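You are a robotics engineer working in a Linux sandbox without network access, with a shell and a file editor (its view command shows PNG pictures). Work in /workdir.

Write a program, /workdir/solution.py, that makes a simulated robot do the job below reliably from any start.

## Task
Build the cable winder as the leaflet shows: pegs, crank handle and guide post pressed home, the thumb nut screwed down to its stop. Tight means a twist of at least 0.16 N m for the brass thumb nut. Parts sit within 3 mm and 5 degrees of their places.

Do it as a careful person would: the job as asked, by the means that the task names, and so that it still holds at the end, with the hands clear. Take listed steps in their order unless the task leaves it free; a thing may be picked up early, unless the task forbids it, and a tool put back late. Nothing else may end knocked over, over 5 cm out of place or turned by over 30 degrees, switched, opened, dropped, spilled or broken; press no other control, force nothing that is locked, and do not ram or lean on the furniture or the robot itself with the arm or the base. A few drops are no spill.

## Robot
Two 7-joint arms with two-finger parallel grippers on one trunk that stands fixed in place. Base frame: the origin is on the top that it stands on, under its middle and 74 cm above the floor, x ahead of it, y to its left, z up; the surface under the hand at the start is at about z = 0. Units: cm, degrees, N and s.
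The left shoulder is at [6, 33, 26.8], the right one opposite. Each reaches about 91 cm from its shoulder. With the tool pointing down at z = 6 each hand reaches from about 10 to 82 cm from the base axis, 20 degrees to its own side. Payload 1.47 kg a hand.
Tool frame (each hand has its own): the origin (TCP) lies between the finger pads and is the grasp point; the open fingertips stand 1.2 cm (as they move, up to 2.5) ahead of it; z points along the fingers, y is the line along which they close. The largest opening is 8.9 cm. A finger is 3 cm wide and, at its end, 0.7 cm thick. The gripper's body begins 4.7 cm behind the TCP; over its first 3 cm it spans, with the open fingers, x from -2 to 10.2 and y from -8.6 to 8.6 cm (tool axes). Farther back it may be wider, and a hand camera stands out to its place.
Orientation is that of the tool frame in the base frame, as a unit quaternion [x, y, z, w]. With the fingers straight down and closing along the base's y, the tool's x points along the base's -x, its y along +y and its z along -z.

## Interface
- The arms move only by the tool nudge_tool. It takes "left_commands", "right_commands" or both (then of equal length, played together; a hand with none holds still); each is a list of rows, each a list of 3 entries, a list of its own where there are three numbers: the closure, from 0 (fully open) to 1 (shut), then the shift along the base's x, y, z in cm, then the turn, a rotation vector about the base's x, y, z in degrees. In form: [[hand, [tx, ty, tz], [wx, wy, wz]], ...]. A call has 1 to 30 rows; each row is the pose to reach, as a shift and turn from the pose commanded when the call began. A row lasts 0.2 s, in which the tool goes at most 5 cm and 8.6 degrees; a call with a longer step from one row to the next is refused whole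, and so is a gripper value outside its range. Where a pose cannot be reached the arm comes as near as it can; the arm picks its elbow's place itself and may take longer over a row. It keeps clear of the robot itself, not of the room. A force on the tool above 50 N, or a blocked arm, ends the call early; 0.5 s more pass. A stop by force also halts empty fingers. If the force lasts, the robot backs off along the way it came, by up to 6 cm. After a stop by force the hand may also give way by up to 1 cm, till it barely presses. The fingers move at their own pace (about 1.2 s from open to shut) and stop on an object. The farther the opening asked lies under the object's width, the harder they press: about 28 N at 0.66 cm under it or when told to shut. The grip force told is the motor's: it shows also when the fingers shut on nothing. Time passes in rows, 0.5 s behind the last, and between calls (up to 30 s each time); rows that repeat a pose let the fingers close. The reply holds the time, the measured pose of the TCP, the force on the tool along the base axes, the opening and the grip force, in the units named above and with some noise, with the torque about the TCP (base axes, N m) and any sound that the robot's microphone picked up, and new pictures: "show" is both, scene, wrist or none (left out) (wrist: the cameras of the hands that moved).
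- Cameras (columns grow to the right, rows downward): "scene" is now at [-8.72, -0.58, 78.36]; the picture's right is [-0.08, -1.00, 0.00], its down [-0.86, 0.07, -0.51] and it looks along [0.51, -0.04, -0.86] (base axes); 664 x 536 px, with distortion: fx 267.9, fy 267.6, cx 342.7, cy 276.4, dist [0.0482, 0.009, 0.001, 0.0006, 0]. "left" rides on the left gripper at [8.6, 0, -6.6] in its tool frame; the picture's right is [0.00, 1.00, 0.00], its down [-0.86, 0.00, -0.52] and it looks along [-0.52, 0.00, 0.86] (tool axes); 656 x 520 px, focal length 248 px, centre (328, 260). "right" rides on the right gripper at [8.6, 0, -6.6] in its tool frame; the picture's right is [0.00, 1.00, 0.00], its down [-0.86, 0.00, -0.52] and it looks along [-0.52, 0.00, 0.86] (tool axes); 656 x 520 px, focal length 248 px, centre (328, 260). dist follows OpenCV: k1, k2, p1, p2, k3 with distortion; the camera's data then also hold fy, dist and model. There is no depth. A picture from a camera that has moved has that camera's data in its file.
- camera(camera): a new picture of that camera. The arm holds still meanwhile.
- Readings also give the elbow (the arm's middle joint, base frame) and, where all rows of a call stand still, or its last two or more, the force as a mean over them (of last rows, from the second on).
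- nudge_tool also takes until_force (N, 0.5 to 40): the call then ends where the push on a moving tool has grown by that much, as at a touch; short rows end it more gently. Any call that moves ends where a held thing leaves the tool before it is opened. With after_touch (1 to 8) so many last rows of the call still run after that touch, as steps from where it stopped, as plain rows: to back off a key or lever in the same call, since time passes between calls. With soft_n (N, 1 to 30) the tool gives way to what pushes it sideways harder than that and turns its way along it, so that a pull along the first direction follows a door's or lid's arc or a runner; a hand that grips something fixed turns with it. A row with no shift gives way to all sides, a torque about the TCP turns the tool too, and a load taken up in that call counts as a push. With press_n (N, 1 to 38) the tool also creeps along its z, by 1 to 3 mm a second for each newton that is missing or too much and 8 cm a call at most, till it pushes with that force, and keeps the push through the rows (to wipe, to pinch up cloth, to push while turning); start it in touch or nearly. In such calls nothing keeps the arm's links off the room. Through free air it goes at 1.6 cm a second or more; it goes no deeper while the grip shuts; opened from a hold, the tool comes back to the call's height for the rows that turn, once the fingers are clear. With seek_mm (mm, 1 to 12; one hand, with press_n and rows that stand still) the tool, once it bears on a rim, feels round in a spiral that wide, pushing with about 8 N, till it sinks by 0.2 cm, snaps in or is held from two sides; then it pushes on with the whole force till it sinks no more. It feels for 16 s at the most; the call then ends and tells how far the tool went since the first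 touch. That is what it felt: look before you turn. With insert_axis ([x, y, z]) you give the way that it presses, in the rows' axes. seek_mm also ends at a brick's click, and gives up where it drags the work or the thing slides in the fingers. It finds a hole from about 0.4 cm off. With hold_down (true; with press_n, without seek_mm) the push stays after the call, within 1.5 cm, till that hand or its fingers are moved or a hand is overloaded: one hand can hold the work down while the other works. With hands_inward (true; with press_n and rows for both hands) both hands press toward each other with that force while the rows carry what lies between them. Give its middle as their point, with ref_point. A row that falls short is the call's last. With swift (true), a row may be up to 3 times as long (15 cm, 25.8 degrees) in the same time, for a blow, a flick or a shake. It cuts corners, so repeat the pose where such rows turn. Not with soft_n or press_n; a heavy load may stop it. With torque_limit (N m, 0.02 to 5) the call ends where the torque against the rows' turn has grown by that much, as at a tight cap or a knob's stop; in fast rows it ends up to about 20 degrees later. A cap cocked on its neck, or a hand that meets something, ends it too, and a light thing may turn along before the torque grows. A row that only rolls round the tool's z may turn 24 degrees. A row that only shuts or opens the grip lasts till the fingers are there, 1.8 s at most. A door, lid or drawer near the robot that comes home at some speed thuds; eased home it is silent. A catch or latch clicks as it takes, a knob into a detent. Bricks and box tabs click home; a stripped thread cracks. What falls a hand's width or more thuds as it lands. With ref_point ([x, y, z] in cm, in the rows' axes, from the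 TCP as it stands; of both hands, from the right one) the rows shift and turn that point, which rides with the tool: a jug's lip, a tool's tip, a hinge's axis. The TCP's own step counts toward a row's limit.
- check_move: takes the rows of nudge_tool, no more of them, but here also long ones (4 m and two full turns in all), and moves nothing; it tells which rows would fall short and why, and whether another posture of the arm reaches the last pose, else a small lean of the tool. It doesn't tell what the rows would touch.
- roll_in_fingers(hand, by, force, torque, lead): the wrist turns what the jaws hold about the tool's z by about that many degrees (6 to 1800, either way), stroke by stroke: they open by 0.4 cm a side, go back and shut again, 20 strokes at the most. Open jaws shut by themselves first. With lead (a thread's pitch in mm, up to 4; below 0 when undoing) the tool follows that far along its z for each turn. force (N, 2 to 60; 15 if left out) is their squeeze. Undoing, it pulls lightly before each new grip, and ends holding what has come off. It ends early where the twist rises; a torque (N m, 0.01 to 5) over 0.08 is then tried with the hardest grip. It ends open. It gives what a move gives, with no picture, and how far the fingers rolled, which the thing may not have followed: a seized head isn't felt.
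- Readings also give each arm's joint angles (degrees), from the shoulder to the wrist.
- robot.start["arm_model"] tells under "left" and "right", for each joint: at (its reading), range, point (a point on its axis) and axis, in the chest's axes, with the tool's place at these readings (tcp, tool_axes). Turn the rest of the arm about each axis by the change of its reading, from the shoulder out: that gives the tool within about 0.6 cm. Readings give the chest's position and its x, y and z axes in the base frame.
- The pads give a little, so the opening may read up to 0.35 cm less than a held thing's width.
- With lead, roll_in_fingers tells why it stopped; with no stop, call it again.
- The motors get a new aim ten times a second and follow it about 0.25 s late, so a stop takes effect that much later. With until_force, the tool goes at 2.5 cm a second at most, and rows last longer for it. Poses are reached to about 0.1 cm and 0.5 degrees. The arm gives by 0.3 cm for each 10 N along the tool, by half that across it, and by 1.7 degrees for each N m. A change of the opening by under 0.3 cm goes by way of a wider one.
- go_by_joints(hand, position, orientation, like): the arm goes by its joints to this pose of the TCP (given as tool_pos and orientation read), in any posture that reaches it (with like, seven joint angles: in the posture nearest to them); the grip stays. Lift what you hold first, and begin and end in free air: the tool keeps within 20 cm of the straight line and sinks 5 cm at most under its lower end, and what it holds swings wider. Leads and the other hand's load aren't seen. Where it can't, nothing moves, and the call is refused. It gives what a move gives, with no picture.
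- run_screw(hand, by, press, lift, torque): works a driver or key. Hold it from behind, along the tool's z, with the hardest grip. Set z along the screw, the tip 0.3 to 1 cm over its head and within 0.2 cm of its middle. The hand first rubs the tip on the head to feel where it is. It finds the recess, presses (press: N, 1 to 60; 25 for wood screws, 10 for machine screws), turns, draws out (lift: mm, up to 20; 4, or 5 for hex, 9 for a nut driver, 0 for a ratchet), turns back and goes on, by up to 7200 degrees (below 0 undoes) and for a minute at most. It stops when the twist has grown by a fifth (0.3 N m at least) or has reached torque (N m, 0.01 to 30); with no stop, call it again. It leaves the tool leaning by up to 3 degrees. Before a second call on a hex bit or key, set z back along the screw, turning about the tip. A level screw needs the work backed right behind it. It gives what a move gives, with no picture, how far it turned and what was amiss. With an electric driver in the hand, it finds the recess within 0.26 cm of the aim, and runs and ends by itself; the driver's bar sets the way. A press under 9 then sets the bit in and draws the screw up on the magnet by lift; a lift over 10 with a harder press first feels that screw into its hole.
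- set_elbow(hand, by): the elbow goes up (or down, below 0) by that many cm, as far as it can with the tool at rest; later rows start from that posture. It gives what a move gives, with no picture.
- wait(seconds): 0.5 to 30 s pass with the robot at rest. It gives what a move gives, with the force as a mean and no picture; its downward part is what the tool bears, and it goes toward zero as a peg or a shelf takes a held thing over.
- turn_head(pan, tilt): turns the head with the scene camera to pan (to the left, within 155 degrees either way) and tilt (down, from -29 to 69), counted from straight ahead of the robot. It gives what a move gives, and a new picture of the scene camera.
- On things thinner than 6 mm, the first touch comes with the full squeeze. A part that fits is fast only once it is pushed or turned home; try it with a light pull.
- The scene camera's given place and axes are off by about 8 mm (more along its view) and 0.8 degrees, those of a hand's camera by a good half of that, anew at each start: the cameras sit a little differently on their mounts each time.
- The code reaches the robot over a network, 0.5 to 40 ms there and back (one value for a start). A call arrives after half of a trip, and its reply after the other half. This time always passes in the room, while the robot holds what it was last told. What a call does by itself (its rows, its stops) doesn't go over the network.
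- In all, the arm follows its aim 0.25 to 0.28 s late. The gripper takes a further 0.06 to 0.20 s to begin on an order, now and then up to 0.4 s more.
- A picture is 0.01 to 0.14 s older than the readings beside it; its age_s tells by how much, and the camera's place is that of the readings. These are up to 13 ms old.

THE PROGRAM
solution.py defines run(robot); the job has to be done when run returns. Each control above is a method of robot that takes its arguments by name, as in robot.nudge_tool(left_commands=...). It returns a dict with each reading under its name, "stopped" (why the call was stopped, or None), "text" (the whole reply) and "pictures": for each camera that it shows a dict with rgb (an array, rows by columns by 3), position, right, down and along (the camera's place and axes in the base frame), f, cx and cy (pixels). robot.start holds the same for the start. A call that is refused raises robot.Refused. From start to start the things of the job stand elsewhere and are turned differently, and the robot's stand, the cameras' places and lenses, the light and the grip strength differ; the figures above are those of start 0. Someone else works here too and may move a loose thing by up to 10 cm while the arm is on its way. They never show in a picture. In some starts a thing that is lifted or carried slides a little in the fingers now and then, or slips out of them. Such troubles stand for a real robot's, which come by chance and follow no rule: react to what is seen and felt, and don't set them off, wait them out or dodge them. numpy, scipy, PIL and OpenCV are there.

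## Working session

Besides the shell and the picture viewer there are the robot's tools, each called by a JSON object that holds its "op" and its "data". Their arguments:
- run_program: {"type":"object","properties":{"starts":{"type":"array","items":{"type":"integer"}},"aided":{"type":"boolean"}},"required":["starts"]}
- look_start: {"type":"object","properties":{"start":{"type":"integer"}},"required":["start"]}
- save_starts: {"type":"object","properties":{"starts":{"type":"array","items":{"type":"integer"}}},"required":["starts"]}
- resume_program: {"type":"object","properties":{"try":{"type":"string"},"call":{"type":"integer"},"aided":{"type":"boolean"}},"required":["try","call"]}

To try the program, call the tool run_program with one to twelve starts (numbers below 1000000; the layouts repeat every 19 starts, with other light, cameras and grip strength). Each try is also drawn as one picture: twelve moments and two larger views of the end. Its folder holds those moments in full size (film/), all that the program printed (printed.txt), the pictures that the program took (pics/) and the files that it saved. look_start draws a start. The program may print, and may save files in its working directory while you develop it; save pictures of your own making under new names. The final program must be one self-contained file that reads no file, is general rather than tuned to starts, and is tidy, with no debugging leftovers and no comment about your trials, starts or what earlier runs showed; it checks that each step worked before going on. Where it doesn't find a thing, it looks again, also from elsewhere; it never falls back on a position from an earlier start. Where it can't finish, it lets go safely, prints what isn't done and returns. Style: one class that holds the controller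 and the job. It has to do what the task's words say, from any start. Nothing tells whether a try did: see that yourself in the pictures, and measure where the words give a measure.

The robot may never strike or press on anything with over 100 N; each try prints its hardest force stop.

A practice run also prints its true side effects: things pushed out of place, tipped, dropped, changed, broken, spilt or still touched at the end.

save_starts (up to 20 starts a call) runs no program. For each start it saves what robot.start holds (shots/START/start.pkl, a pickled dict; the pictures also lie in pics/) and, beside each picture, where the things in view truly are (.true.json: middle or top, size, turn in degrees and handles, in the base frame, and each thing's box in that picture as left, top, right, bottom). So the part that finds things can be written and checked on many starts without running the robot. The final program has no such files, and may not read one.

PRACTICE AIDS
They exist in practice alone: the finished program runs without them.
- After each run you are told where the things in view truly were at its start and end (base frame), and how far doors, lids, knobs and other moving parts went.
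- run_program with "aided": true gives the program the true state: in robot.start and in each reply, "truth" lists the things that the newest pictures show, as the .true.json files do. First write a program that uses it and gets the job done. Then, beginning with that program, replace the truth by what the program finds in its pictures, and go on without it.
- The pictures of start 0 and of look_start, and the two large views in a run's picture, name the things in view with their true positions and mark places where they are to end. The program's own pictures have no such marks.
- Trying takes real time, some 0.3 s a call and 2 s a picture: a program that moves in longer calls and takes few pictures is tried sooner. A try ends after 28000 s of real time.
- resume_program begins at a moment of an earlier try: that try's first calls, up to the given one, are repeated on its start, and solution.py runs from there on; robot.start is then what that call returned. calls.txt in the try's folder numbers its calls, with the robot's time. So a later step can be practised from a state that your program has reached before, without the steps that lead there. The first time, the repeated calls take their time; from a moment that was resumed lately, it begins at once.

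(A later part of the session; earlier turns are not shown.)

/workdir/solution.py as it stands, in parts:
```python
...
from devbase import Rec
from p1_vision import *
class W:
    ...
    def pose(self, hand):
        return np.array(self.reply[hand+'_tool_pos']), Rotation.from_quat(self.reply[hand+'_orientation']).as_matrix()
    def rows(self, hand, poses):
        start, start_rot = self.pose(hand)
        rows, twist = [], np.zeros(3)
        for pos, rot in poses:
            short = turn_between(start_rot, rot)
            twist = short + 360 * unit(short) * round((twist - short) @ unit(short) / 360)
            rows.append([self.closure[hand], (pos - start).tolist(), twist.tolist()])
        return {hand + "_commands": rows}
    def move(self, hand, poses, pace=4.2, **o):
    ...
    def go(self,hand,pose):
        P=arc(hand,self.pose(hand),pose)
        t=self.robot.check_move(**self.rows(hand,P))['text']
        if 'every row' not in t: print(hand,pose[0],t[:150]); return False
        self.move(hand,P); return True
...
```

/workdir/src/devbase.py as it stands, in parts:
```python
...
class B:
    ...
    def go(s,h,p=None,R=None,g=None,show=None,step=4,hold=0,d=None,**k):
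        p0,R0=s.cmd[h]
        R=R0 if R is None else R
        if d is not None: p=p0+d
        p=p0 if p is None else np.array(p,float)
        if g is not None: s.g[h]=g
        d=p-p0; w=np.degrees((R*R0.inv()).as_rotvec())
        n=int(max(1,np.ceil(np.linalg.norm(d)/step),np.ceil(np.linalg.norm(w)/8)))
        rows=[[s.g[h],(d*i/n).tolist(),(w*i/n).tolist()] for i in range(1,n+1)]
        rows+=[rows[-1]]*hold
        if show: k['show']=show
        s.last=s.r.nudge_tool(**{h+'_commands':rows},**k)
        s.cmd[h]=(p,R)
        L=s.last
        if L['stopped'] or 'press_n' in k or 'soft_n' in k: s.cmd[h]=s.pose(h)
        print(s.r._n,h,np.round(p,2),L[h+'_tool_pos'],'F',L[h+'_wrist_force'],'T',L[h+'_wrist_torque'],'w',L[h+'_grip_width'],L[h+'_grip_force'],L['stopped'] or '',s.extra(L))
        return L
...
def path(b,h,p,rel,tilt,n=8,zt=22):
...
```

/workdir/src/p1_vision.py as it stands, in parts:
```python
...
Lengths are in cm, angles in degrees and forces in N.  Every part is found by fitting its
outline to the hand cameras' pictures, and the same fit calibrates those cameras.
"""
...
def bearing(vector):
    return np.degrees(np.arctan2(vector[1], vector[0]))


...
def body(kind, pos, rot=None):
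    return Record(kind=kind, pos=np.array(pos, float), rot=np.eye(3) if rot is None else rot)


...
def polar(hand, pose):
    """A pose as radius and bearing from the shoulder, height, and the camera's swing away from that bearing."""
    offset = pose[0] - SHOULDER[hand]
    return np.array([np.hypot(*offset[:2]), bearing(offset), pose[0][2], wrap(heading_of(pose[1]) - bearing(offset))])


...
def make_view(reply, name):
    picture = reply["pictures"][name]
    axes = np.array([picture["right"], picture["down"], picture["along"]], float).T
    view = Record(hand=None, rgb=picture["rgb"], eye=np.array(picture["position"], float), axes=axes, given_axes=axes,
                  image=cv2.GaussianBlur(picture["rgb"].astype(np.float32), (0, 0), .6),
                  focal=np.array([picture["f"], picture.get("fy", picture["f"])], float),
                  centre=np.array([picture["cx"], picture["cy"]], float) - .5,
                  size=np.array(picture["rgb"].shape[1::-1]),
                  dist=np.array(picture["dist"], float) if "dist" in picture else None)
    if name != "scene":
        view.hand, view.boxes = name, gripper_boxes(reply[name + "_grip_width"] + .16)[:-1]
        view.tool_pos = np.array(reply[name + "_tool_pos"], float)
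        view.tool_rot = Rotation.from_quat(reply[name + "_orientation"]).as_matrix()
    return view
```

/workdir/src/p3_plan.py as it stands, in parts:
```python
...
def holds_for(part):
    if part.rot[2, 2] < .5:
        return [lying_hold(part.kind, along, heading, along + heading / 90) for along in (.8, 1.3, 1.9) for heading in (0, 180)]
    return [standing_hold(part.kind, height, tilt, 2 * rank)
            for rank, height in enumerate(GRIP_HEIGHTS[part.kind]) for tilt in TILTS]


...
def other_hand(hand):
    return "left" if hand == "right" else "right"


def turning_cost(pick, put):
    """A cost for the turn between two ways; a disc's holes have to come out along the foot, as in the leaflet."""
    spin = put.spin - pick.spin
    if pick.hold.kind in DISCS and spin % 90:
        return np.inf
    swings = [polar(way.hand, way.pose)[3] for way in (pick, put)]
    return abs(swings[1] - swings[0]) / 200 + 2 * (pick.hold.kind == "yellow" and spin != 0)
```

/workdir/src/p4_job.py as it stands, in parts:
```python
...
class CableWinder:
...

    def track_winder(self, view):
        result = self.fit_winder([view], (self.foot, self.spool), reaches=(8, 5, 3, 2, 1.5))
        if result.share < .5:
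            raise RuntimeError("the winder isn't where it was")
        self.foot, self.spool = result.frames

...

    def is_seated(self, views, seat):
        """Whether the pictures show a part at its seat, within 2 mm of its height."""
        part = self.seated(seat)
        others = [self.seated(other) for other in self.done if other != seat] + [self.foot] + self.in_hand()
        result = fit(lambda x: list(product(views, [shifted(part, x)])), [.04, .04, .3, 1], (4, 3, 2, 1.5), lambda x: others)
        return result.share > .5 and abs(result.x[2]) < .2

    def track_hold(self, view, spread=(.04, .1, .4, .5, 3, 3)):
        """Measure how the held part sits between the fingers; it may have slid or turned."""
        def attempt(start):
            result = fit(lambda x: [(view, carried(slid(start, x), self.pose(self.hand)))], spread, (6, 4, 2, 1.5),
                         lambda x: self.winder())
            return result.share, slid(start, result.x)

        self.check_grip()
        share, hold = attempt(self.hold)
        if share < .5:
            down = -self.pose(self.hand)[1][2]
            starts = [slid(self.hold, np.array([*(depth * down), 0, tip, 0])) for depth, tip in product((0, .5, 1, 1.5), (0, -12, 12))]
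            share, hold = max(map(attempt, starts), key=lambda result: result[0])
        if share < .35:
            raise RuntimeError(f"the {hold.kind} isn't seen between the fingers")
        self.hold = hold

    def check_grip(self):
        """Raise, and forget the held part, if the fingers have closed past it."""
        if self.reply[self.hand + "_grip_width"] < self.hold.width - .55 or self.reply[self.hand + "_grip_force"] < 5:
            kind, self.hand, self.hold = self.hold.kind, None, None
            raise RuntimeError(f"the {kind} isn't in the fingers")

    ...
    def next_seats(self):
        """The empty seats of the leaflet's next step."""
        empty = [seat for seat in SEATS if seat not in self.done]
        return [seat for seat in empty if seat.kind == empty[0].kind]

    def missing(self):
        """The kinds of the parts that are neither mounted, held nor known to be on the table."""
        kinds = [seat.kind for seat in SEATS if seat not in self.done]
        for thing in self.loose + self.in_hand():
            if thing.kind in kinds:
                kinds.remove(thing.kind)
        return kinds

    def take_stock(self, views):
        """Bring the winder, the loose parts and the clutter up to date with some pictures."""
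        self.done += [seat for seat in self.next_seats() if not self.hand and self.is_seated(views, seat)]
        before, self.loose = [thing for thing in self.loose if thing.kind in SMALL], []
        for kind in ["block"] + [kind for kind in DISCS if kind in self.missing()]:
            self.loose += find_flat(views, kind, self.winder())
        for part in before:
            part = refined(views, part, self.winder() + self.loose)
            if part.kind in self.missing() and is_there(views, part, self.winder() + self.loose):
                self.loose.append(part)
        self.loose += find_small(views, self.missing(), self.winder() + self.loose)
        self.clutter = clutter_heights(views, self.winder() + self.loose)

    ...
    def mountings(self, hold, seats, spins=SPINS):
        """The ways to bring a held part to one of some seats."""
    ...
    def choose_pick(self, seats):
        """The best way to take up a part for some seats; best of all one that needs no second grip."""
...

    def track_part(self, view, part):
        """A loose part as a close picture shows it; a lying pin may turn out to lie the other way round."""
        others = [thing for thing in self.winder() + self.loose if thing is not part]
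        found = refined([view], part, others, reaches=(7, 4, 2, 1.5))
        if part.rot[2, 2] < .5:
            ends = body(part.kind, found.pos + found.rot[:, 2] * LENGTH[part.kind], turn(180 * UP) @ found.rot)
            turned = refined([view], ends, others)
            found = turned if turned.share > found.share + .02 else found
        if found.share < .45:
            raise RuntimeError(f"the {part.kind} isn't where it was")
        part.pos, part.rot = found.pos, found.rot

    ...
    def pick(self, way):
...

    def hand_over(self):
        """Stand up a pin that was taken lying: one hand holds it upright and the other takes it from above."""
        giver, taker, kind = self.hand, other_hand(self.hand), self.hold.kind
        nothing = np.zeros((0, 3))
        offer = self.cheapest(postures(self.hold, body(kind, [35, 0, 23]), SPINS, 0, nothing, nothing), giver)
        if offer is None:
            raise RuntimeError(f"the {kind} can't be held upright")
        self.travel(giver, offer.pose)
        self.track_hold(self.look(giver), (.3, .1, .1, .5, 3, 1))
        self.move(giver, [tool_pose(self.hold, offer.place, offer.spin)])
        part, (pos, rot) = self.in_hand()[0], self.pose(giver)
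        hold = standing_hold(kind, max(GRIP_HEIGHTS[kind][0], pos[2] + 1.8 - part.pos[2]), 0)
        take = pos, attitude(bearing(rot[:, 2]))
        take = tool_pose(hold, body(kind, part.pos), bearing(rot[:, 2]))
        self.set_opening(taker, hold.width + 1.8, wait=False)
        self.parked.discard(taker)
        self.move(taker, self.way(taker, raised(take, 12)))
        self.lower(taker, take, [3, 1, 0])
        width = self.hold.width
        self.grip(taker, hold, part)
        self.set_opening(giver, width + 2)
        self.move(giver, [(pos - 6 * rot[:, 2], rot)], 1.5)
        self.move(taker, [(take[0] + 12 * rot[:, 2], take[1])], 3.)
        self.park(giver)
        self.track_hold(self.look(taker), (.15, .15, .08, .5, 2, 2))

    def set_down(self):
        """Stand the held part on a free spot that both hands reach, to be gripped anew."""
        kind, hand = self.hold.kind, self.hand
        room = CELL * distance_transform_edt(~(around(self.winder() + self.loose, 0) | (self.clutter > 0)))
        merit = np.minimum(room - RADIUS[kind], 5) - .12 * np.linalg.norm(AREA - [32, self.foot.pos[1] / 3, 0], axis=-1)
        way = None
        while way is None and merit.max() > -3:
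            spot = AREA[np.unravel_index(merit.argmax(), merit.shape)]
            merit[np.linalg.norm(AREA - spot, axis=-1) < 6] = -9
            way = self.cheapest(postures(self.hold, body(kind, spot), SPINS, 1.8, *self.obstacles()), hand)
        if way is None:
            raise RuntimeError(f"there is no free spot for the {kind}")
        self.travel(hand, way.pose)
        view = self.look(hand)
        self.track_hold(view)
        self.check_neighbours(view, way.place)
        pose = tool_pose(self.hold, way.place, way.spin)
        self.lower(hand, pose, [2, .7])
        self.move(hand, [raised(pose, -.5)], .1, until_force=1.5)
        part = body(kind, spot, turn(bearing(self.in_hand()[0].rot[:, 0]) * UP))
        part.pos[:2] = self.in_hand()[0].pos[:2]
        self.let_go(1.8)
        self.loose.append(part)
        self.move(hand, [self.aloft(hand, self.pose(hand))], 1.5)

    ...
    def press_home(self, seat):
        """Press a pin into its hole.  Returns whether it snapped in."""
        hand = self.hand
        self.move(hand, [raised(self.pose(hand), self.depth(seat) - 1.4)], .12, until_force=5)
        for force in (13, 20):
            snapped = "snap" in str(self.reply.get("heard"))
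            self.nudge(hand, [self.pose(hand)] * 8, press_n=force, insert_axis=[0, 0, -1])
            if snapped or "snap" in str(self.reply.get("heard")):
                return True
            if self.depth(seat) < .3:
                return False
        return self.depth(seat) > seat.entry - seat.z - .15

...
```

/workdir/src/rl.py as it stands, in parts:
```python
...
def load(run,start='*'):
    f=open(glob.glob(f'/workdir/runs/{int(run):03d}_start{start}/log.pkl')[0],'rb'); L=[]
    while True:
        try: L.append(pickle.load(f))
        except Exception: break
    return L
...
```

```bash
cd /workdir; cat > t17.py <<'E'
import sys,time,pickle; sys.path.insert(0,'/workdir/src')
from p4_job import *
class R:
    Refused=KeyError; start={}
class J(CableWinder):
    def can_reach(s,h,p): return True
def tilt(h): return np.degrees(np.arctan2(h.rot[0,2],-h.rot[2,2]))
for s in map(int,sys.argv[1:]):
    j=J(R); j.foot,j.loose,j.clutter,pt=pickle.load(open(f'v/kit{s}.pkl','rb')); j.spool=j.foot; j.reply={'head pan, tilt':pt}
    print('== start',s,'foot',j.foot.pos.round(1),round(bearing(j.foot.rot[:,0])))
    while len(j.done)<10:
        seats=j.next_seats(); t0=time.time()
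        try: pick=j.choose_pick(seats)
        except RuntimeError as e:
            print('   FAIL',e); j.loose.remove([p for p in j.loose if p.kind==seats[0].kind][0]) if 0 else None
            j.done.append(seats[0]); continue
        part=pick.place; j.loose=[p for p in j.loose if p is not part]; j.parked={other_hand(pick.hand)}
        line='%-6s at %5.1f %5.1f %-5s tilt %3.0f swing %4.0f cost %4.1f hc %.1f'%(part.kind,*part.pos[:2],pick.hand,tilt(pick.hold),polar(pick.hand,pick.pose)[3],pick.cost,pick.hold.cost)
        ways=[w for w in j.mountings(pick.hold,seats) if w.hand==pick.hand] if part.rot[2,2]>.5 else []
        ways=sorted(ways,key=lambda w:w.cost+turning_cost(pick,w))
        if ways and ways[0].cost+turning_cost(pick,ways[0])<np.inf:
            w=ways[0]; line+=' -> swing %4.0f cost %4.1f spin %d'%(polar(w.hand,w.pose)[3],w.cost,w.spin-pick.spin); j.done.append(w.seat)
        else:
            allw=[(w.cost+h.cost,w,h) for h in holds_for(body(part.kind,[0,0,0])) for w in j.mountings(h,seats)]
            if allw:
                c,w,h=min(allw,key=lambda a:a[0]); line+=' -> RELAY%s; best mount %s tilt %.0f cost %.1f'%(' (lying)' if part.rot[2,2]<.5 else '',w.hand,tilt(h),c); j.done.append(w.seat)
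            else: line+=' -> NO MOUNT'; j.done.append(seats[0])
        print('  ',line,'%.1fs'%(time.time()-t0))
E
(python3 t17.py 0 1 2 3 4 5 6 7 8 > v/o1.txt 2>&1 &  python3 t17.py 9 10 11 12 13 14 15 16 17 18 > v/o2.txt 2>&1; wait); cat v/o1.txt v/o2.txt
```

```text
== start 0 foot [33.5 -2.1  0. ] -105
   ring   at  21.5   5.0 right tilt -18 swing   -8 cost  0.0 hc 1.2 -> swing   -4 cost  0.0 spin 90 1.7s
   blue   at  18.5  13.9 right tilt -18 swing   64 cost  0.0 hc 1.2 -> swing   71 cost  0.2 spin 90 1.2s
   peg    at  39.0 -16.5 right tilt   0 swing   18 cost  0.0 hc 0.0 -> swing   25 cost  0.9 spin 135 4.5s
   peg    at  21.9 -21.5 left  tilt   0 swing  -46 cost  0.1 hc 0.0 -> swing  -50 cost  0.7 spin -240 3.5s
   peg    at  15.9 -20.4 left  tilt   0 swing   35 cost  0.0 hc 0.0 -> swing   34 cost  0.8 spin -225 3.0s
   peg    at  19.5 -30.3 right tilt -35 swing   61 cost  0.0 hc 2.3 -> swing  112 cost  0.8 spin 195 1.4s
   yellow at  33.5  13.2 right tilt -18 swing   98 cost  0.0 hc 1.2 -> swing   71 cost  0.1 spin 0 1.7s
   nut    at  28.6  25.9 left  tilt   0 swing  107 cost  0.4 hc 0.0 -> swing  112 cost  0.0 spin 75 0.6s
   handle at  39.3 -31.5 right tilt   0 swing  -18 cost  0.0 hc 0.0 -> swing  -20 cost  0.6 spin -210 1.3s
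   post   at  14.7  -5.5 right tilt   0 swing   18 cost  0.0 hc 0.0 -> swing   18 cost  0.0 spin 75 4.4s
== start 1 foot [22.8  0.6  0. ] -98
   ring   at  34.0   7.3 right tilt -18 swing  -85 cost  0.0 hc 1.2 -> swing  -86 cost  0.0 spin -255 1.2s
   blue   at  18.7  15.5 right tilt -18 swing  -66 cost  0.0 hc 1.2 -> swing  -71 cost  0.2 spin -90 1.0s
   peg    at  43.0 -17.8 right tilt   0 swing  -67 cost  0.0 hc 0.0 -> swing  -67 cost  0.8 spin -225 5.1s
   peg    at  28.7 -13.1 right tilt   0 swing  109 cost  0.0 hc 0.0 -> swing  104 cost  0.8 spin 120 3.4s
   peg    at  14.3 -22.8 left  tilt   0 swing    7 cost  0.0 hc 0.0 -> swing  -33 cost  0.7 spin -285 1.9s
   peg    at  24.1 -33.8 right tilt -18 swing   17 cost  0.0 hc 1.2 -> swing   17 cost  2.0 spin 165 1.0s
   yellow at  42.0  17.7 left  tilt -18 swing   18 cost  0.0 hc 1.2 -> swing   99 cost  0.1 spin 0 1.1s
   nut    at  47.3 -11.5 right tilt   0 swing  123 cost  0.1 hc 0.0 -> swing  109 cost  0.0 spin 120 0.7s
   handle at  45.2 -30.3 right tilt   0 swing  -34 cost  0.0 hc 0.0 -> swing  -29 cost  0.6 spin -195 1.3s
   post   at  42.0 -11.6 right tilt   0 swing   14 cost  0.0 hc 0.0 -> swing    9 cost  0.0 spin 120 3.5s
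== start 2 foot [12.9 -5.2  0. ] 93
   ring   at  30.5   1.6 left  tilt -18 swing   37 cost  0.0 hc 1.2 -> swing   38 cost  0.0 spin -120 1.1s
   blue   at  14.9  18.5 left  tilt -18 swing   23 cost  0.0 hc 1.2 -> swing   -7 cost  0.2 spin 90 1.0s
   peg    at  39.9   2.1 left  tilt   0 swing  -93 cost  0.0 hc 0.0 -> swing  -93 cost  0.8 spin -135 4.2s
   peg    at  26.3   5.7 left  tilt   0 swing   83 cost  0.0 hc 0.0 -> swing   78 cost  0.8 spin 240 3.8s
   peg    at  44.5 -18.8 right tilt   0 swing   10 cost  0.0 hc 0.0 -> swing   15 cost  1.2 spin -30 2.7s
   peg    at  25.7  22.7 left  tilt -18 swing   -2 cost  0.0 hc 1.2 -> swing   -7 cost  2.0 spin -150 1.2s
   yellow at  35.4  22.0 left  tilt -18 swing  -12 cost  0.0 hc 1.2 -> swing   38 cost  0.1 spin 0 1.3s
   nut    at  24.7 -34.4 left  tilt   0 swing   74 cost  6.8 hc 0.0 -> swing   68 cost  0.0 spin 255 0.8s
   handle at  34.8 -22.9 right tilt   0 swing  -19 cost  0.0 hc 0.0 -> swing  -25 cost  0.6 spin 315 1.7s
   post   at  37.2  -4.9 right tilt -18 swing  -12 cost  0.0 hc 1.2 -> swing  -17 cost  0.0 spin 300 2.8s
== start 3 foot [25.8  1.3  0. ] 176
   ring   at  43.0  -0.2 left  tilt -18 swing  -78 cost  0.0 hc 1.2 -> swing  -80 cost  0.0 spin -195 1.2s
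   blue   at  16.6  17.3 left  tilt -18 swing   18 cost  0.0 hc 1.2 -> swing    9 cost  0.2 spin 90 1.3s
   peg    at   9.8 -10.9 left  tilt   0 swing  -35 cost  0.0 hc 0.0 -> swing  -33 cost  0.8 spin -150 6.0s
   peg    at  34.3  -3.1 left  tilt   0 swing   52 cost  0.0 hc 0.0 -> swing   51 cost  0.9 spin 180 4.1s
   peg    at  28.5   9.7 left  tilt   0 swing -104 cost  0.0 hc 0.0 -> swing -122 cost  0.9 spin -210 2.6s
   peg    at  15.1  -9.5 right tilt   0 swing   21 cost  0.0 hc 0.0 -> swing   25 cost  0.8 spin 180 1.7s
   yellow at  35.9  23.0 left  tilt -18 swing   38 cost  0.0 hc 1.2 -> swing    9 cost  0.1 spin 0 1.0s
   nut    at  39.9 -26.1 right tilt   0 swing  -41 cost  0.0 hc 0.0 -> swing  -49 cost  0.0 spin -135 0.8s
   handle at  44.3 -14.7 right tilt   0 swing   64 cost  0.0 hc 0.0 -> swing   67 cost  0.6 spin 225 1.3s
   post   at  29.8 -22.3 right tilt  90 swing -113 cost  1.3 hc 1.9 -> RELAY (lying); best mount right tilt 0 cost 0.0 2.4s
== start 4 foot [25.5  3.4  0. ] -100
   ring   at  46.3   2.9 right tilt -18 swing  108 cost  0.0 hc 1.2 -> swing  108 cost  0.0 spin 120 1.1s
   blue   at  26.1  23.3 right tilt -18 swing -115 cost  0.1 hc 1.2 -> swing -117 cost  0.2 spin -90 1.1s
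   peg    at  43.4  -4.6 right tilt   0 swing  -67 cost  0.0 hc 0.0 -> swing  -68 cost  0.8 spin -240 4.7s
   peg    at  36.9  -3.5 right tilt   0 swing  106 cost  0.0 hc 0.0 -> swing  104 cost  0.8 spin 120 3.6s
   peg    at  13.0  -8.9 right tilt   0 swing   16 cost  0.0 hc 0.0 -> swing   17 cost  0.9 spin 90 2.5s
   peg    at  23.2 -37.0 right tilt  35 swing  105 cost  0.0 hc 3.3 -> swing   20 cost  0.8 spin 90 0.9s
   yellow at  43.4  13.3 right tilt -18 swing  117 cost  0.0 hc 1.2 -> swing -117 cost  0.1 spin 0 1.4s
   nut    at  17.8 -12.9 left  tilt   0 swing   76 cost  0.0 hc 0.0 -> swing   76 cost  0.0 spin 120 1.1s
   handle at  13.3 -15.5 left  tilt   0 swing   96 cost  0.0 hc 0.0 -> swing   97 cost  0.6 spin 120 1.5s
   post   at  45.9 -24.6 right tilt   0 swing    3 cost  0.0 hc 0.0 -> swing    8 cost  0.0 spin 150 2.8s
== start 5 foot [ 23.4 -36.2   0. ] 180
   ring   at  36.6 -41.6 right tilt -18 swing  -44 cost  0.0 hc 1.2 -> swing  -49 cost  0.0 spin -180 1.1s
   blue   at  14.5 -17.7 right tilt -18 swing  -27 cost  0.0 hc 1.2 -> swing   10 cost  0.2 spin -90 1.2s
   peg    at  35.0 -21.6 right tilt -35 swing    8 cost  0.0 hc 2.3 -> swing    8 cost  0.1 spin 150 4.6s
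   peg    at  39.1 -36.2 right tilt -35 swing  -68 cost  0.0 hc 2.3 -> swing  -68 cost  0.8 spin -195 3.3s
   peg    at  35.7 -29.9 right tilt -35 swing   83 cost  0.0 hc 2.3 -> swing   88 cost  1.0 spin 180 2.1s
   peg    at   9.8 -59.7 right tilt -18 swing    7 cost  0.0 hc 1.2 -> swing   12 cost 13.4 spin -105 0.8s
   yellow at  33.0 -13.8 right tilt -18 swing   11 cost  0.0 hc 1.2 -> swing   54 cost  0.1 spin 0 0.8s
   nut    at  45.7 -45.6 right tilt   0 swing  -72 cost  0.0 hc 0.0 -> swing  -80 cost  1.3 spin -180 0.5s
   handle at  48.2 -33.3 right tilt  18 swing   91 cost  0.1 hc 2.2 -> swing  139 cost  1.5 spin 225 1.3s
   post   at  18.4 -44.8 right tilt -35 swing  -59 cost  0.0 hc 4.3 -> swing  -52 cost  6.9 spin -150 2.8s
== start 6 foot [27.1  0.3  0. ] 130
   ring   at  43.2  -1.3 left  tilt -18 swing   87 cost  0.0 hc 1.2 -> swing   81 cost  0.0 spin 210 1.1s
   blue   at  27.5  24.4 left  tilt -18 swing  -86 cost  0.0 hc 1.2 -> swing  -83 cost  0.2 spin 0 1.0s
   peg    at  39.2  -8.5 left  tilt   0 swing    6 cost  0.0 hc 0.0 -> swing    6 cost  0.9 spin -135 5.1s
   peg    at  43.8  -9.6 left  tilt   0 swing   93 cost  0.1 hc 0.0 -> swing   92 cost  0.8 spin 225 3.4s
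   peg    at  37.3  -0.5 left  tilt   0 swing -103 cost  0.0 hc 0.0 -> swing  -79 cost  0.8 spin -120 2.0s
   peg    at  41.6 -26.8 right tilt   0 swing   65 cost  0.0 hc 0.0 -> swing   68 cost  0.7 spin -75 1.1s
   yellow at  41.8  23.8 left  tilt -18 swing   51 cost  0.0 hc 1.2 -> swing  -38 cost  0.1 spin 0 1.2s
   nut    at  41.0  10.7 left  tilt   0 swing   62 cost  0.0 hc 0.0 -> swing   67 cost  0.0 spin 210 0.8s
   handle at  47.8 -15.0 right tilt   0 swing   22 cost  0.0 hc 0.0 -> swing   25 cost  0.6 spin 270 1.1s
   post   at  22.8 -10.8 right tilt   0 swing   67 cost  0.0 hc 0.0 -> swing   61 cost  0.0 spin -120 3.6s
== start 7 foot [29.8  4.6  0. ] -89
   ring   at  38.8   1.1 right tilt   0 swing  -16 cost  0.0 hc 0.0 -> swing  -12 cost  1.3 spin 105 2.2s
   blue   at  18.8  19.1 right tilt -18 swing -104 cost  0.0 hc 1.2 -> swing -101 cost  0.2 spin -180 1.8s
   peg    at  37.9  -5.5 right tilt   0 swing  -56 cost  0.0 hc 0.0 -> swing  -54 cost  0.8 spin -255 6.2s
   peg    at  38.7 -13.1 right tilt   0 swing   29 cost  0.0 hc 0.0 -> swing   31 cost  0.9 spin 120 3.7s
   peg    at   2.3 -11.3 left  tilt   0 swing  -40 cost  0.0 hc 0.0 -> swing  -36 cost  0.7 spin -225 2.2s
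   peg    at  34.6 -25.8 right tilt   0 swing    1 cost  0.0 hc 0.0 -> swing  120 cost  0.9 spin 255 1.1s
   yellow at  34.6  20.0 left  tilt -18 swing   36 cost  0.0 hc 1.2 -> swing    6 cost  0.1 spin 0 1.4s
   nut    at  43.6  -7.6 left  tilt   0 swing -103 cost  0.0 hc 0.0 -> swing  -99 cost  0.0 spin 90 0.9s
   handle at  13.5  -2.1 left  tilt   0 swing  108 cost  0.0 hc 0.0 -> swing  101 cost  0.6 spin 105 2.0s
   post   at   9.0  -9.9 left  tilt   0 swing  -19 cost  0.0 hc 0.0 -> swing  -17 cost  0.0 spin -240 3.1s
== start 8 foot [24.   4.2  0. ] -84
   ring   at  36.0 -11.0 left  tilt -18 swing  -79 cost  0.0 hc 1.2 -> swing  -85 cost  0.0 spin 75 1.2s
   blue   at  18.0  20.5 left  tilt -18 swing   -2 cost  0.0 hc 1.2 -> swing  -25 cost  0.2 spin -180 1.1s
   peg    at  38.9   4.1 left  tilt   0 swing  -19 cost  0.0 hc 0.0 -> swing  -24 cost  0.7 spin -300 4.9s
   peg    at  43.1 -15.0 right tilt   0 swing  -56 cost  0.0 hc 0.0 -> swing  -54 cost  0.8 spin -240 3.6s
   peg    at  41.3 -23.9 right tilt   0 swing   31 cost  0.0 hc 0.0 -> swing   30 cost  0.9 spin 135 2.9s
   peg    at   9.3   4.4 right tilt   0 swing  -25 cost  1.2 hc 0.0 -> swing  119 cost  0.9 spin 210 1.7s
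   yellow at  35.1  22.6 left  tilt -18 swing  -68 cost  0.0 hc 1.2 -> swing  109 cost  0.1 spin 0 1.3s
   nut    at  10.3 -10.7 left  tilt   0 swing   84 cost  0.0 hc 0.0 -> swing   79 cost  0.0 spin 105 1.2s
   handle at  14.5 -14.3 left  tilt   0 swing  110 cost  0.0 hc 0.0 -> swing  115 cost  0.6 spin 105 1.7s
   post   at  20.8 -30.7 right tilt -18 swing   -8 cost  0.0 hc 1.2 -> swing  -95 cost  0.0 spin 45 2.5s
== start 9 foot [13.2  5.1  0. ] -98
   ring   at  35.4 -12.2 left  tilt -18 swing   87 cost  0.0 hc 1.2 -> swing   82 cost  0.0 spin 75 2.0s
   blue   at  41.9   5.2 left  tilt -18 swing  112 cost  0.0 hc 1.2 -> swing  112 cost  0.2 spin -180 1.7s
   peg    at  29.4 -12.8 left  tilt   0 swing   63 cost  0.0 hc 0.0 -> swing   62 cost  0.8 spin 90 5.8s
   peg    at  11.0 -16.7 left  tilt   0 swing  -21 cost  0.0 hc 0.0 -> swing  -21 cost  1.2 spin -255 3.8s
   peg    at  48.9 -19.2 right tilt   0 swing   87 cost  0.0 hc 0.0 -> swing   88 cost  0.8 spin 165 2.6s
   peg    at  48.5 -13.5 right tilt   0 swing   35 cost  0.3 hc 0.0 -> swing    2 cost  0.9 spin 120 1.3s
   yellow at  29.3  18.2 right tilt -18 swing -117 cost  0.0 hc 1.2 -> swing  -42 cost  0.1 spin 0 1.4s
   nut    at  46.4 -31.4 right tilt   0 swing  -62 cost  0.0 hc 0.0 -> swing  -58 cost  0.0 spin -180 0.7s
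   handle at  17.1 -13.7 left  tilt   0 swing  107 cost  0.0 hc 0.0 -> swing  118 cost  0.6 spin 105 2.3s
   post   at  23.0 -12.3 left  tilt   0 swing    9 cost  0.0 hc 0.0 -> swing   12 cost  0.6 spin -270 4.0s
== start 10 foot [18.9  0.4  0. ] -146
   ring   at  39.0  -5.2 right tilt -18 swing   64 cost  0.0 hc 1.2 -> swing   70 cost  0.0 spin 180 1.2s
   blue   at  16.3  22.3 right tilt -18 swing -102 cost  0.0 hc 1.2 -> swing  -49 cost  0.2 spin -180 1.1s
   peg    at  28.5  -5.4 right tilt   0 swing   54 cost  0.0 hc 0.0 -> swing   52 cost  0.8 spin 165 6.1s
   peg    at  44.5 -18.2 right tilt   0 swing  -36 cost  0.0 hc 0.0 -> swing  -32 cost  0.9 spin -165 4.7s
   peg    at  15.8 -19.0 left  tilt   0 swing  -71 cost  0.0 hc 0.0 -> swing  -73 cost  0.7 spin -210 3.2s
   peg    at  11.3 -14.1 left  tilt   0 swing    9 cost  0.0 hc 0.0 -> swing   12 cost  0.8 spin -195 2.0s
   yellow at  30.1  14.9 left  tilt -18 swing  -76 cost  0.0 hc 1.2 -> swing   57 cost  0.1 spin 0 1.7s
   nut    at  29.8   4.9 left  tilt   0 swing  110 cost  0.0 hc 0.0 -> swing  103 cost  0.0 spin 120 1.0s
   handle at  11.3 -20.6 left  tilt   0 swing   69 cost  0.0 hc 0.0 -> swing   63 cost  0.6 spin -210 1.9s
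   post   at  38.1 -15.2 left  tilt   0 swing  101 cost  0.2 hc 0.0 -> swing  100 cost  0.0 spin 120 2.8s
== start 11 foot [16.5 -0.4  0. ] 13
   ring   at  34.2   8.6 left  tilt -18 swing  -64 cost  0.0 hc 1.2 -> swing  -64 cost  0.0 spin -45 1.8s
   blue   at  24.2  14.0 left  tilt -18 swing   37 cost  0.0 hc 1.2 -> swing   -5 cost  0.2 spin 180 1.2s
   peg    at  32.3   0.2 left  tilt   0 swing   81 cost  0.0 hc 0.0 -> swing   80 cost  0.7 spin -30 5.6s
   peg    at  17.9  -9.4 left  tilt   0 swing   -1 cost  0.0 hc 0.0 -> swing   -5 cost  0.8 spin -15 4.0s
   peg    at  40.6  10.4 left  tilt   0 swing  -87 cost  0.0 hc 0.0 -> swing  -90 cost  0.9 spin -60 2.8s
   peg    at  31.7 -29.0 right tilt   0 swing   81 cost  0.0 hc 0.0 -> swing   28 cost  0.8 spin 0 1.3s
   yellow at  38.1  19.1 right tilt -18 swing -113 cost  0.3 hc 1.2 -> swing  -14 cost  0.1 spin 0 1.5s
   nut    at  43.1  -0.1 right tilt   0 swing  108 cost  0.0 hc 0.0 -> swing  105 cost  0.0 spin 15 0.7s
   handle at   7.4 -15.5 left  tilt   0 swing   43 cost  0.0 hc 0.0 -> swing   37 cost  0.6 spin 0 1.9s
   post   at  11.2 -20.3 left  tilt   0 swing   84 cost  0.0 hc 0.0 -> swing   87 cost  0.0 spin 15 3.6s
== start 12 foot [27.7 -0.7  0. ] -74
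   ring   at  45.2 -20.9 right tilt -18 swing   72 cost  0.0 hc 1.2 -> swing   79 cost  0.0 spin 120 1.0s
   blue   at  21.6  16.3 right tilt -18 swing   91 cost  0.0 hc 1.2 -> swing   94 cost  0.2 spin 0 0.7s
   peg    at  40.1  -2.7 right tilt   0 swing  -42 cost  0.0 hc 0.0 -> swing  -38 cost  0.8 spin 90 4.5s
   peg    at  32.5   8.5 right tilt   0 swing   33 cost  0.0 hc 0.0 -> swing   46 cost  0.9 spin 90 3.4s
   peg    at  43.7   9.6 right tilt   0 swing -109 cost  0.1 hc 0.0 -> swing -127 cost  1.0 spin -300 2.3s
   peg    at  17.7 -27.9 left  tilt   0 swing  -26 cost  1.8 hc 0.0 -> swing -103 cost  0.8 spin 15 0.8s
   yellow at  46.0  19.7 left  tilt -18 swing   68 cost  0.0 hc 1.2 -> swing  -62 cost  0.1 spin 0 0.9s
   nut    at  46.1  -8.3 left  tilt   0 swing   91 cost  0.1 hc 0.0 -> swing   88 cost  0.0 spin 60 0.9s
   handle at  26.7 -36.1 left  tilt  35 swing   -2 cost  0.4 hc 3.3 -> swing  -59 cost  1.0 spin 30 1.1s
   post   at  40.7 -32.0 right tilt   0 swing   43 cost  0.0 hc 0.0 -> swing   45 cost  0.0 spin 120 2.4s
== start 13 foot [24.8  0.6  0. ] -86
   ring   at  10.6   2.4 right tilt -18 swing  -37 cost  0.0 hc 1.2 -> swing  -41 cost  0.0 spin 60 1.5s
   blue   at  17.2  20.9 right tilt -18 swing -102 cost  0.0 hc 1.2 -> swing -101 cost  0.2 spin -180 0.8s
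   peg    at  39.0 -16.6 right tilt   0 swing  -56 cost  0.0 hc 0.0 -> swing  -53 cost  0.8 spin -240 4.7s
   peg    at  14.7 -11.2 left  tilt   0 swing  -26 cost  0.0 hc 0.0 -> swing  -24 cost  0.7 spin -255 3.6s
   peg    at  26.5 -31.6 right tilt -18 swing   26 cost  0.0 hc 1.2 -> swing   31 cost  2.0 spin 150 2.3s
   peg    at   8.1  -2.4 right tilt -18 swing  -85 cost  0.0 hc 1.2 -> swing  119 cost  2.3 spin 270 1.9s
   yellow at  36.1  24.3 left  tilt -18 swing   44 cost  0.0 hc 1.2 -> swing  109 cost  0.1 spin 0 1.4s
   nut    at  27.0  15.6 left  tilt   0 swing   85 cost  0.0 hc 0.0 -> swing   79 cost  0.0 spin 60 1.2s
   handle at  11.8   8.7 left  tilt   0 swing  107 cost  0.0 hc 0.0 -> swing  114 cost  0.6 spin 105 1.8s
   post   at   9.9 -15.2 left  tilt   0 swing   -5 cost  0.0 hc 0.0 -> swing   -6 cost  0.0 spin -255 3.5s
== start 14 foot [28.6 -2.6  0. ] -87
   ring   at  42.9   4.7 right tilt -18 swing  -90 cost  0.0 hc 1.2 -> swing  -95 cost  0.0 spin -270 1.1s
   blue   at  30.5  16.2 right tilt -18 swing   97 cost  0.0 hc 1.2 -> swing   84 cost  0.2 spin 90 1.0s
   peg    at  19.4 -11.9 right tilt   0 swing  -42 cost  0.0 hc 0.0 -> swing  -47 cost  0.8 spin 75 4.6s
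   peg    at  22.6 -18.5 left  tilt   0 swing  -33 cost  0.0 hc 0.0 -> swing  -28 cost  0.7 spin -255 3.9s
   peg    at  11.4 -15.8 left  tilt   0 swing  -96 cost  0.0 hc 0.0 -> swing -116 cost  0.8 spin 90 2.2s
   peg    at  16.4 -27.0 right tilt -35 swing   43 cost  0.0 hc 2.3 -> swing   36 cost  0.8 spin 105 1.2s
   yellow at  44.6  16.7 right tilt -18 swing -121 cost  0.5 hc 1.2 -> swing  -95 cost  0.1 spin 0 1.0s
   nut    at  40.6  -7.4 right tilt   0 swing  -96 cost  0.0 hc 0.0 -> swing  -96 cost  0.0 spin -255 1.0s
   handle at  41.2 -21.5 right tilt   0 swing   27 cost  0.0 hc 0.0 -> swing   -6 cost  0.6 spin 90 1.6s
   post   at  41.6 -15.6 right tilt   0 swing   34 cost  0.0 hc 0.0 -> swing   34 cost  0.0 spin 105 3.6s
== start 15 foot [26.3  4.5  0. ] -89
   ring   at  15.6  -2.9 right tilt -18 swing    3 cost  0.0 hc 1.2 -> swing   -1 cost  0.0 spin 75 1.1s
   blue   at   9.8  20.0 right tilt -18 swing  -72 cost  0.0 hc 1.2 -> swing -105 cost  0.2 spin -90 0.8s
   peg    at  34.3  -6.9 right tilt   0 swing  -58 cost  0.0 hc 0.0 -> swing  -57 cost  0.8 spin -255 4.1s
   peg    at  14.1 -15.5 left  tilt   0 swing  -25 cost  0.0 hc 0.0 -> swing  -32 cost  0.7 spin -255 3.3s
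   peg    at   8.6 -18.7 left  tilt   0 swing  -93 cost  0.0 hc 0.0 -> swing -120 cost  0.9 spin 90 2.3s
   peg    at  27.8 -27.2 left  tilt  90 swing  -19 cost  3.4 hc 1.9 -> RELAY (lying); best mount right tilt 0 cost 0.9 0.7s
   yellow at  29.6  20.6 left  tilt -18 swing   97 cost  0.0 hc 1.2 -> swing  -79 cost  0.1 spin 0 1.5s
   nut    at  35.8  -1.5 left  tilt   0 swing   49 cost  0.0 hc 0.0 -> swing   55 cost  0.0 spin 90 1.0s
   handle at  40.2 -18.9 right tilt   0 swing  -22 cost  0.0 hc 0.0 -> swing  -17 cost  0.6 spin 135 1.4s
   post   at   7.9  -5.0 right tilt   0 swing   19 cost  0.0 hc 0.0 -> swing   21 cost  0.0 spin 60 3.9s
== start 16 foot [19.   2.3  0. ] 152
   ring   at  30.1   1.6 right tilt -18 swing   79 cost  0.0 hc 1.2 -> swing   81 cost  0.0 spin -135 1.3s
   blue   at  23.3  23.4 right tilt -18 swing  -97 cost  0.3 hc 1.2 -> swing -113 cost  0.2 spin -180 1.1s
   peg    at  42.6 -28.6 right tilt   0 swing   83 cost  0.0 hc 0.0 -> swing   77 cost  0.7 spin -90 5.1s
   peg    at  38.1  -2.2 right tilt   0 swing  -89 cost  0.0 hc 0.0 -> swing  -94 cost  0.9 spin -135 4.1s
   peg    at   8.4 -19.3 left  tilt   0 swing  -63 cost  0.0 hc 0.0 -> swing  -48 cost  0.8 spin -120 2.6s
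   peg    at  13.5 -27.2 left  tilt -35 swing  112 cost  0.0 hc 2.3 -> swing  123 cost  1.0 spin 240 1.3s
   yellow at  38.0  14.8 left  tilt -18 swing   75 cost  0.0 hc 1.2 -> swing   -6 cost  0.1 spin 0 1.4s
   nut    at  33.2  -6.5 left  tilt   0 swing   85 cost  0.0 hc 0.0 -> swing   84 cost  0.0 spin 195 1.4s
   handle at  37.5 -23.3 right tilt   0 swing   28 cost  0.0 hc 0.0 -> swing   34 cost  0.6 spin 270 1.5s
   post   at  34.4  -0.2 right tilt   0 swing   86 cost  0.0 hc 0.0 -> swing   85 cost  0.0 spin -120 4.5s
== start 17 foot [32.5 -0.   0. ] -162
   ring   at  31.4  14.5 right tilt -18 swing  -92 cost  0.0 hc 1.2 -> swing  -93 cost  0.0 spin -210 1.0s
   blue   at  12.4  17.1 right tilt -18 swing   82 cost  0.0 hc 1.2 -> swing   56 cost  0.2 spin 0 1.0s
   peg    at  49.7 -23.8 right tilt   0 swing   48 cost  0.0 hc 0.0 -> swing   53 cost  0.8 spin 210 3.7s
   peg    at  39.9 -12.0 right tilt   0 swing  -32 cost  0.0 hc 0.0 -> swing  -31 cost  0.9 spin 180 3.1s
   peg    at  26.6 -30.0 right tilt -35 swing  -81 cost  0.0 hc 2.3 -> swing -119 cost  0.9 spin -195 1.7s
   peg    at  33.1 -12.5 right tilt -90 swing -129 cost  3.0 hc 3.9 -> RELAY (lying); best mount left tilt 0 cost 0.7 0.7s
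   yellow at  35.8  23.9 left  tilt -18 swing   67 cost  0.0 hc 1.2 -> swing   24 cost  0.1 spin 0 1.2s
   nut    at  44.4  -3.8 left  tilt   0 swing   -1 cost  0.0 hc 0.0 -> swing   -6 cost  0.0 spin -210 1.3s
   handle at  16.4 -18.1 left  tilt   0 swing  -12 cost  0.0 hc 0.0 -> swing   26 cost  0.6 spin -135 1.8s
   post   at  15.4 -21.8 left  tilt   0 swing -100 cost  0.0 hc 0.0 -> swing  -99 cost  0.0 spin -180 3.0s
== start 18 foot [28.2 -4.3  0. ] -2
   ring   at  43.5 -10.4 right tilt -18 swing   59 cost  0.0 hc 1.2 -> swing   65 cost  0.0 spin 30 1.4s
   blue   at  24.8  11.0 right tilt -18 swing   49 cost  0.0 hc 1.2 -> swing   80 cost  0.2 spin 90 1.3s
   peg    at  46.9  -5.3 right tilt   0 swing  -49 cost  0.0 hc 0.0 -> swing  -51 cost  0.7 spin -345 5.4s
   peg    at  46.1 -31.2 right tilt   0 swing   27 cost  0.0 hc 0.0 -> swing   33 cost  0.8 spin 60 4.3s
   peg    at  18.2 -19.2 left  tilt   0 swing  -28 cost  0.0 hc 0.0 -> swing  -31 cost  0.8 spin 15 3.8s
   peg    at  27.9 -12.7 left  tilt -35 swing -100 cost  0.3 hc 2.3 -> swing -118 cost  0.9 spin -15 1.9s
   yellow at  38.0  12.3 left  tilt -18 swing  -31 cost  0.0 hc 1.2 -> swing   12 cost  0.1 spin 0 1.6s
   nut    at  37.4 -14.0 left  tilt   0 swing   86 cost  0.1 hc 0.0 -> swing   87 cost  0.0 spin 0 1.5s
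   handle at  28.9 -24.4 right tilt   0 swing   84 cost  0.0 hc 0.0 -> swing   86 cost  0.6 spin 30 1.8s
   post   at  31.5 -12.6 right tilt   0 swing  -99 cost  0.5 hc 0.0 -> swing  -60 cost  0.0 spin 45 4.0s
```

```bash
cd /workdir; df -h . | tail -1; du -sh runs; cat > build.py <<'E'
import sys,re
text='\n'.join(re.sub(r'^from p\d\w* import \*\n\n','',open(f'/workdir/src/{n}.py').read(),flags=re.M) for n in ('p1_vision','p2_find','p3_plan','p4_job'))
if sys.argv[1:]!=['final']:
    text+='\n\n'+open('/workdir/src/trace.txt').read()
    for extra in sys.argv[1:]: text+='\n'+open(extra).read()
open('/workdir/solution.py','w').write(text)
compile(text,'solution.py','exec')
print(len(text.split('\n')),'lines')
E
cat > src/trace.txt <<'E'
# ---- development tracing
import pickle as _pk, time as _tm, traceback as _tb
np.set_printoptions(precision=2, suppress=True, linewidth=200)
class _Rec:
    def __init__(s, robot, save=True):
        s._r=robot; s.start=robot.start; s.Refused=robot.Refused; s.n=0
        s._f=open('log.pkl','wb') if save else None; s._dump('start',{},robot.start)
    def _dump(s,name,k,r):
        if s._f:
            r=dict(r)
            if r.get('pictures'): r['pictures']={h:{**p,'rgb':cv2.imencode('.png',p['rgb'])[1]} for h,p in r['pictures'].items()}
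            _pk.dump((name,k,r),s._f); s._f.flush()
    def __getattr__(s,name):
        f=getattr(s._r,name)
        def g(**k):
            s.n+=1
            try: r=f(**k)
            except s.Refused as e:
                s._dump('refused',k,{'text':str(e)}); print(s.n,'REFUSED',name,e); raise
            s._dump(name,k,r)
            if name=='check_move':
                if 'every row' not in r['text']: print('  ',s.n,'check',list(k)[0][:5],r['text'][:110].replace('\n',' '))
                return r
            h=k.get('hand') or ('left' if 'left_commands' in k else 'right')
            o={a:b for a,b in k.items() if 'commands' not in a and a not in('hand','insert_axis')}
            print('  ',s.n,'t%.0f'%r['clock'],name[:5],h[0],len(k.get(h+'_commands',[])),r[h+'_tool_pos'],'F',r[h+'_wrist_force'],'w',r[h+'_grip_width'],r[h+'_grip_force'],'e%.0f'%r[h+'_elbow'][2],*[f'{a}={b}' for a,b in o.items()],(r['stopped'] or '')[:70],r.get('heard') or '')
            return r
        return g
_fits=[]
_fit=fit
def fit(*a,**k):
    r=_fit(*a,**k); _fits.append(r); del _fits[:-40]; return r
def _tip(h): return h.rot[:,2]
def _trace(name,before=None,after=None):
    f=getattr(CableWinder,name)
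    def g(s,*a,**k):
        if before: print(name.upper(),before(s,*a))
        del _fits[:]
        try: r=f(s,*a,**k)
        except RuntimeError:
            if after: print('  *',name,'failed',['%.2f/%d'%(x.share,x.counts.sum()) for x in _fits[-14:]])
            raise
        if after: print('  *',name,after(s,r,*a),['%.2f/%d'%(x.share,x.counts.sum()) for x in _fits[-3:]])
        return r
    setattr(CableWinder,name,g)
def _way(s,w): return '%s %s at %s tilt %.0f swing %.0f cost %.1f'%(w.hand,w.hold.kind,w.place.pos,np.degrees(np.arcsin(w.pose[1][2,0])),polar(w.hand,w.pose)[3],w.cost)
_trace('pick',_way); _trace('mount',_way)
for _n in ('survey','hand_over','set_down','recover','tighten','finish'):
    if hasattr(CableWinder,_n): _trace(_n,lambda s,*a:'')
_trace('track_hold',after=lambda s,r,*a:(s.hold.pos,s.hold.rot[:,2]))
_trace('track_part',after=lambda s,r,v,p:p.pos)
_trace('track_winder',after=lambda s,r,*a:'%s %.1f spool %s %.1f'%(s.foot.pos[:2],bearing(s.foot.rot[:,0]),s.spool.pos[:2]-s.foot.pos[:2],bearing(s.spool.rot[:,0])))
_trace('is_seated',after=lambda s,r,v,seat:(seat.kind,bool(r),_fits[-1].x if _fits else None))
_trace('take_stock',after=lambda s,r,*a:'missing %s; '%s.missing()+' '.join('%s%s'%(t.kind,t.pos) for t in s.loose))
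_run=run
def run(robot):
    t0=_tm.process_time(); rec=_Rec(robot)
    try: _run(rec)
    except Exception: print('CRASH',_tb.format_exc())
    print('cpu %.0f'%(_tm.process_time()-t0))
E
python3 build.py
```

```text
/dev/vda        252G  1.9G   80G   3% /
439M	runs
1377 lines
```

{"op": "run_program", "data": {"starts": [0], "aided": true}}

```text
start 0: the program ran to its end; ended at 1481 s after 726 calls; force stops 0; side effects: none; picture: runs/015_start0/film.png
truly, at the start (base frame, cm): winder foot middle [32.9, -4.5, 5.8], turned -105.0 degrees; orange bearing ring middle [21.5, 5.0, 0.6], turned -130.0 degrees; blue disc middle [18.6, 13.9, 1.6], turned 94.0 degrees; yellow disc middle [33.5, 13.2, 1.3], turned -67.0 degrees; winding peg middle [15.9, -20.3, 2.7], turned 177.0 degrees; winding peg middle [39.0, -16.5, 2.7], turned 4.0 degrees; winding peg middle [21.9, -21.5, 2.7], turned -85.0 degrees; winding peg middle [19.5, -30.3, 2.7], turned 29.0 degrees; brass thumb nut middle [28.7, 25.9, 0.7], turned 137.0 degrees; red crank handle middle [39.2, -31.5, 2.7], turned 130.0 degrees; black guide post middle [14.7, -5.5, 3.6], turned 97.0 degrees; peg block middle [31.5, -24.5, 0.9], turned -90.0 degrees; cable winder leaflet middle [61.3, -5.7, 13.3], turned -89.0 degrees; black fuse cap middle [41.5, 28.5, 1.3], turned 90.0 degrees; ceramic fuse middle [42.8, 35.5, 2.0], turned 90.0 degrees; light switch rocker middle [73.5, -47.0, 45.3], turned to 7.0 degrees (shut -7.0, open 7.0)
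truly, at the end (base frame, cm): winder foot middle [32.9, -4.5, 5.8], turned -105.0 degrees; blue disc middle [33.6, -2.2, 4.6], turned 72.0 degrees; yellow disc middle [33.6, -2.1, 8.9], turned -108.0 degrees; winding peg middle [36.4, -3.1, 5.9], turned -156.0 degrees; winding peg middle [34.5, 0.7, 5.9], turned 33.0 degrees; winding peg middle [32.6, -5.0, 5.9], turned -76.0 degrees; winding peg middle [30.7, -1.2, 5.9], turned 118.0 degrees; brass thumb nut middle [28.7, 25.9, 0.7], turned 137.0 degrees; red crank handle middle [39.2, -31.5, 2.7], turned 130.0 degrees; black guide post middle [14.7, -5.5, 3.6], turned 97.0 degrees; silver battery charger middle [39.8, 51.0, 3.4], turned 90.0 degrees; plug block middle [42.8, 56.0, 1.8], turned -90.0 degrees; green blanking plug middle [39.8, 42.0, 2.4], turned 90.0 degrees; purple cell middle [43.9, 41.5, 3.5], turned -90.0 degrees; purple cell middle [47.7, 41.5, 3.5], turned 90.0 degrees; ceramic fuse middle [42.8, 35.5, 2.0], turned 90.0 degrees
truly, parts that move: light switch rocker turns from -7 (shut) to 7 (open) degrees: 7 at the start, 7 to 7 on the way, 7 at the end
nudge l 17 [40.24, 12.05, 22.74] F [0.4, -0.6, 0.5] w 0.53 0.0 e54  
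   691 t1384 nudge l 1 [40.24, 12.03, 22.74] F [0.0, -0.3, -0.1] w 0.53 0.0 e54 show=wrist  
   693 t1389 nudge l 19 [27.91, 19.9, 23.05] F [-0.6, -0.2, -0.5] w 0.53 0.2 e44  
   694 t1389 nudge l 1 [27.92, 19.89, 23.06] F [0.4, -0.3, 0.7] w 0.53 0.0 e44 show=wrist  
   696 t1405 nudge l 9 [29.86, -2.96, 22.9] F [-0.7, -0.1, 0.2] w 0.53 0.1 e46  
   697 t1405 nudge l 1 [29.87, -2.97, 22.89] F [0.1, -0.5, -0.6] w 0.53 0.1 e46 show=wrist  
   699 t1410 nudge l 20 [37.61, 1.84, 23.19] F [-0.4, -0.3, -0.7] w 0.53 0.0 e55  
   700 t1414 nudge l 18 [44.07, 8.09, 22.77] F [0.3, -0.1, -0.4] w 0.53 0.0 e56  
   701 t1415 nudge l 1 [44.06, 8.08, 22.75] F [-0.7, -0.3, 0.6] w 0.53 0.0 e56 show=wrist  
   703 t1418 nudge l 14 [31.96, 23.97, 23.13] F [-0.1, 0.0, 0.8] w 0.53 0.2 e50  
   704 t1419 nudge l 1 [31.97, 23.94, 23.13] F [-0.1, -0.3, 1.3] w 0.53 0.1 e50 show=wrist  
   706 t1422 nudge l 13 [23.9, 7.98, 23.11] F [0.4, -0.1, 0.3] w 0.53 0.1 e31  
   707 t1424 set_e l 0 [23.95, 8.0, 23.09] F [-0.1, -0.3, 0.6] w 0.53 0.0 e49 by=30  
   708 t1424 nudge l 1 [23.94, 8.0, 23.11] F [0.1, -0.6, -0.2] w 0.53 0.0 e49 show=wrist  
   709 t1429 nudge l 19 [30.15, 56.05, 29.99] F [-0.2, 0.5, 0.5] w 0.53 0.0 e53  
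   711 t1433 nudge r 18 [29.94, -9.05, 23.19] F [-0.3, 0.5, -0.1] w 0.61 0.1 e56  
   712 t1434 nudge r 1 [29.96, -9.1, 23.19] F [-0.2, -0.3, -0.1] w 0.61 0.0 e56 show=wrist  
   714 t1438 nudge r 20 [37.48, -13.34, 22.92] F [-0.3, -0.5, 0.7] w 0.61 0.0 e54  
   715 t1442 nudge r 19 [43.98, -20.01, 22.95] F [0.2, -0.3, 0.8] w 0.61 0.1 e53  
   716 t1443 nudge r 1 [43.96, -20.01, 22.93] F [0.2, -0.1, 0.2] w 0.61 0.0 e53 show=wrist  
   718 t1447 nudge r 15 [32.05, -35.91, 23.04] F [0.1, -0.1, -0.8] w 0.61 0.0 e41  
   719 t1448 nudge r 1 [32.07, -35.91, 23.05] F [0.2, -0.1, 0.9] w 0.61 0.0 e40 show=wrist  
   721 t1450 nudge r 11 [23.92, -20.12, 22.97] F [-0.6, 0.0, 0.1] w 0.61 0.0 e34  
   722 t1452 set_e r 0 [23.92, -20.09, 22.99] F [-0.4, -0.8, 1.1] w 0.61 0.1 e37 by=30  
   723 t1452 nudge r 1 [23.92, -20.08, 22.97] F [-0.3, 0.9, 0.6] w 0.61 0.1 e37 show=wrist  
Trouble: the winder isn't seen.
FINISH 
RECOVER 
   724 t1477 nudge r 3 [23.92, -20.08, 22.98] F [0.3, -0.5, -0.4] w 0.61 0.0 e37  
   725 t1478 nudge r 1 [23.92, -20.08, 22.98] F [0.3, -0.4, 0.1] w 0.61 0.0 e37  
   726 t1481 nudge r 14 [29.84, -56.4, 30.15] F [-0.2, 0.2, 0.1] w 0.61 0.0 e51  
Not done: yellow, nut, handle, post
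cpu 323
```

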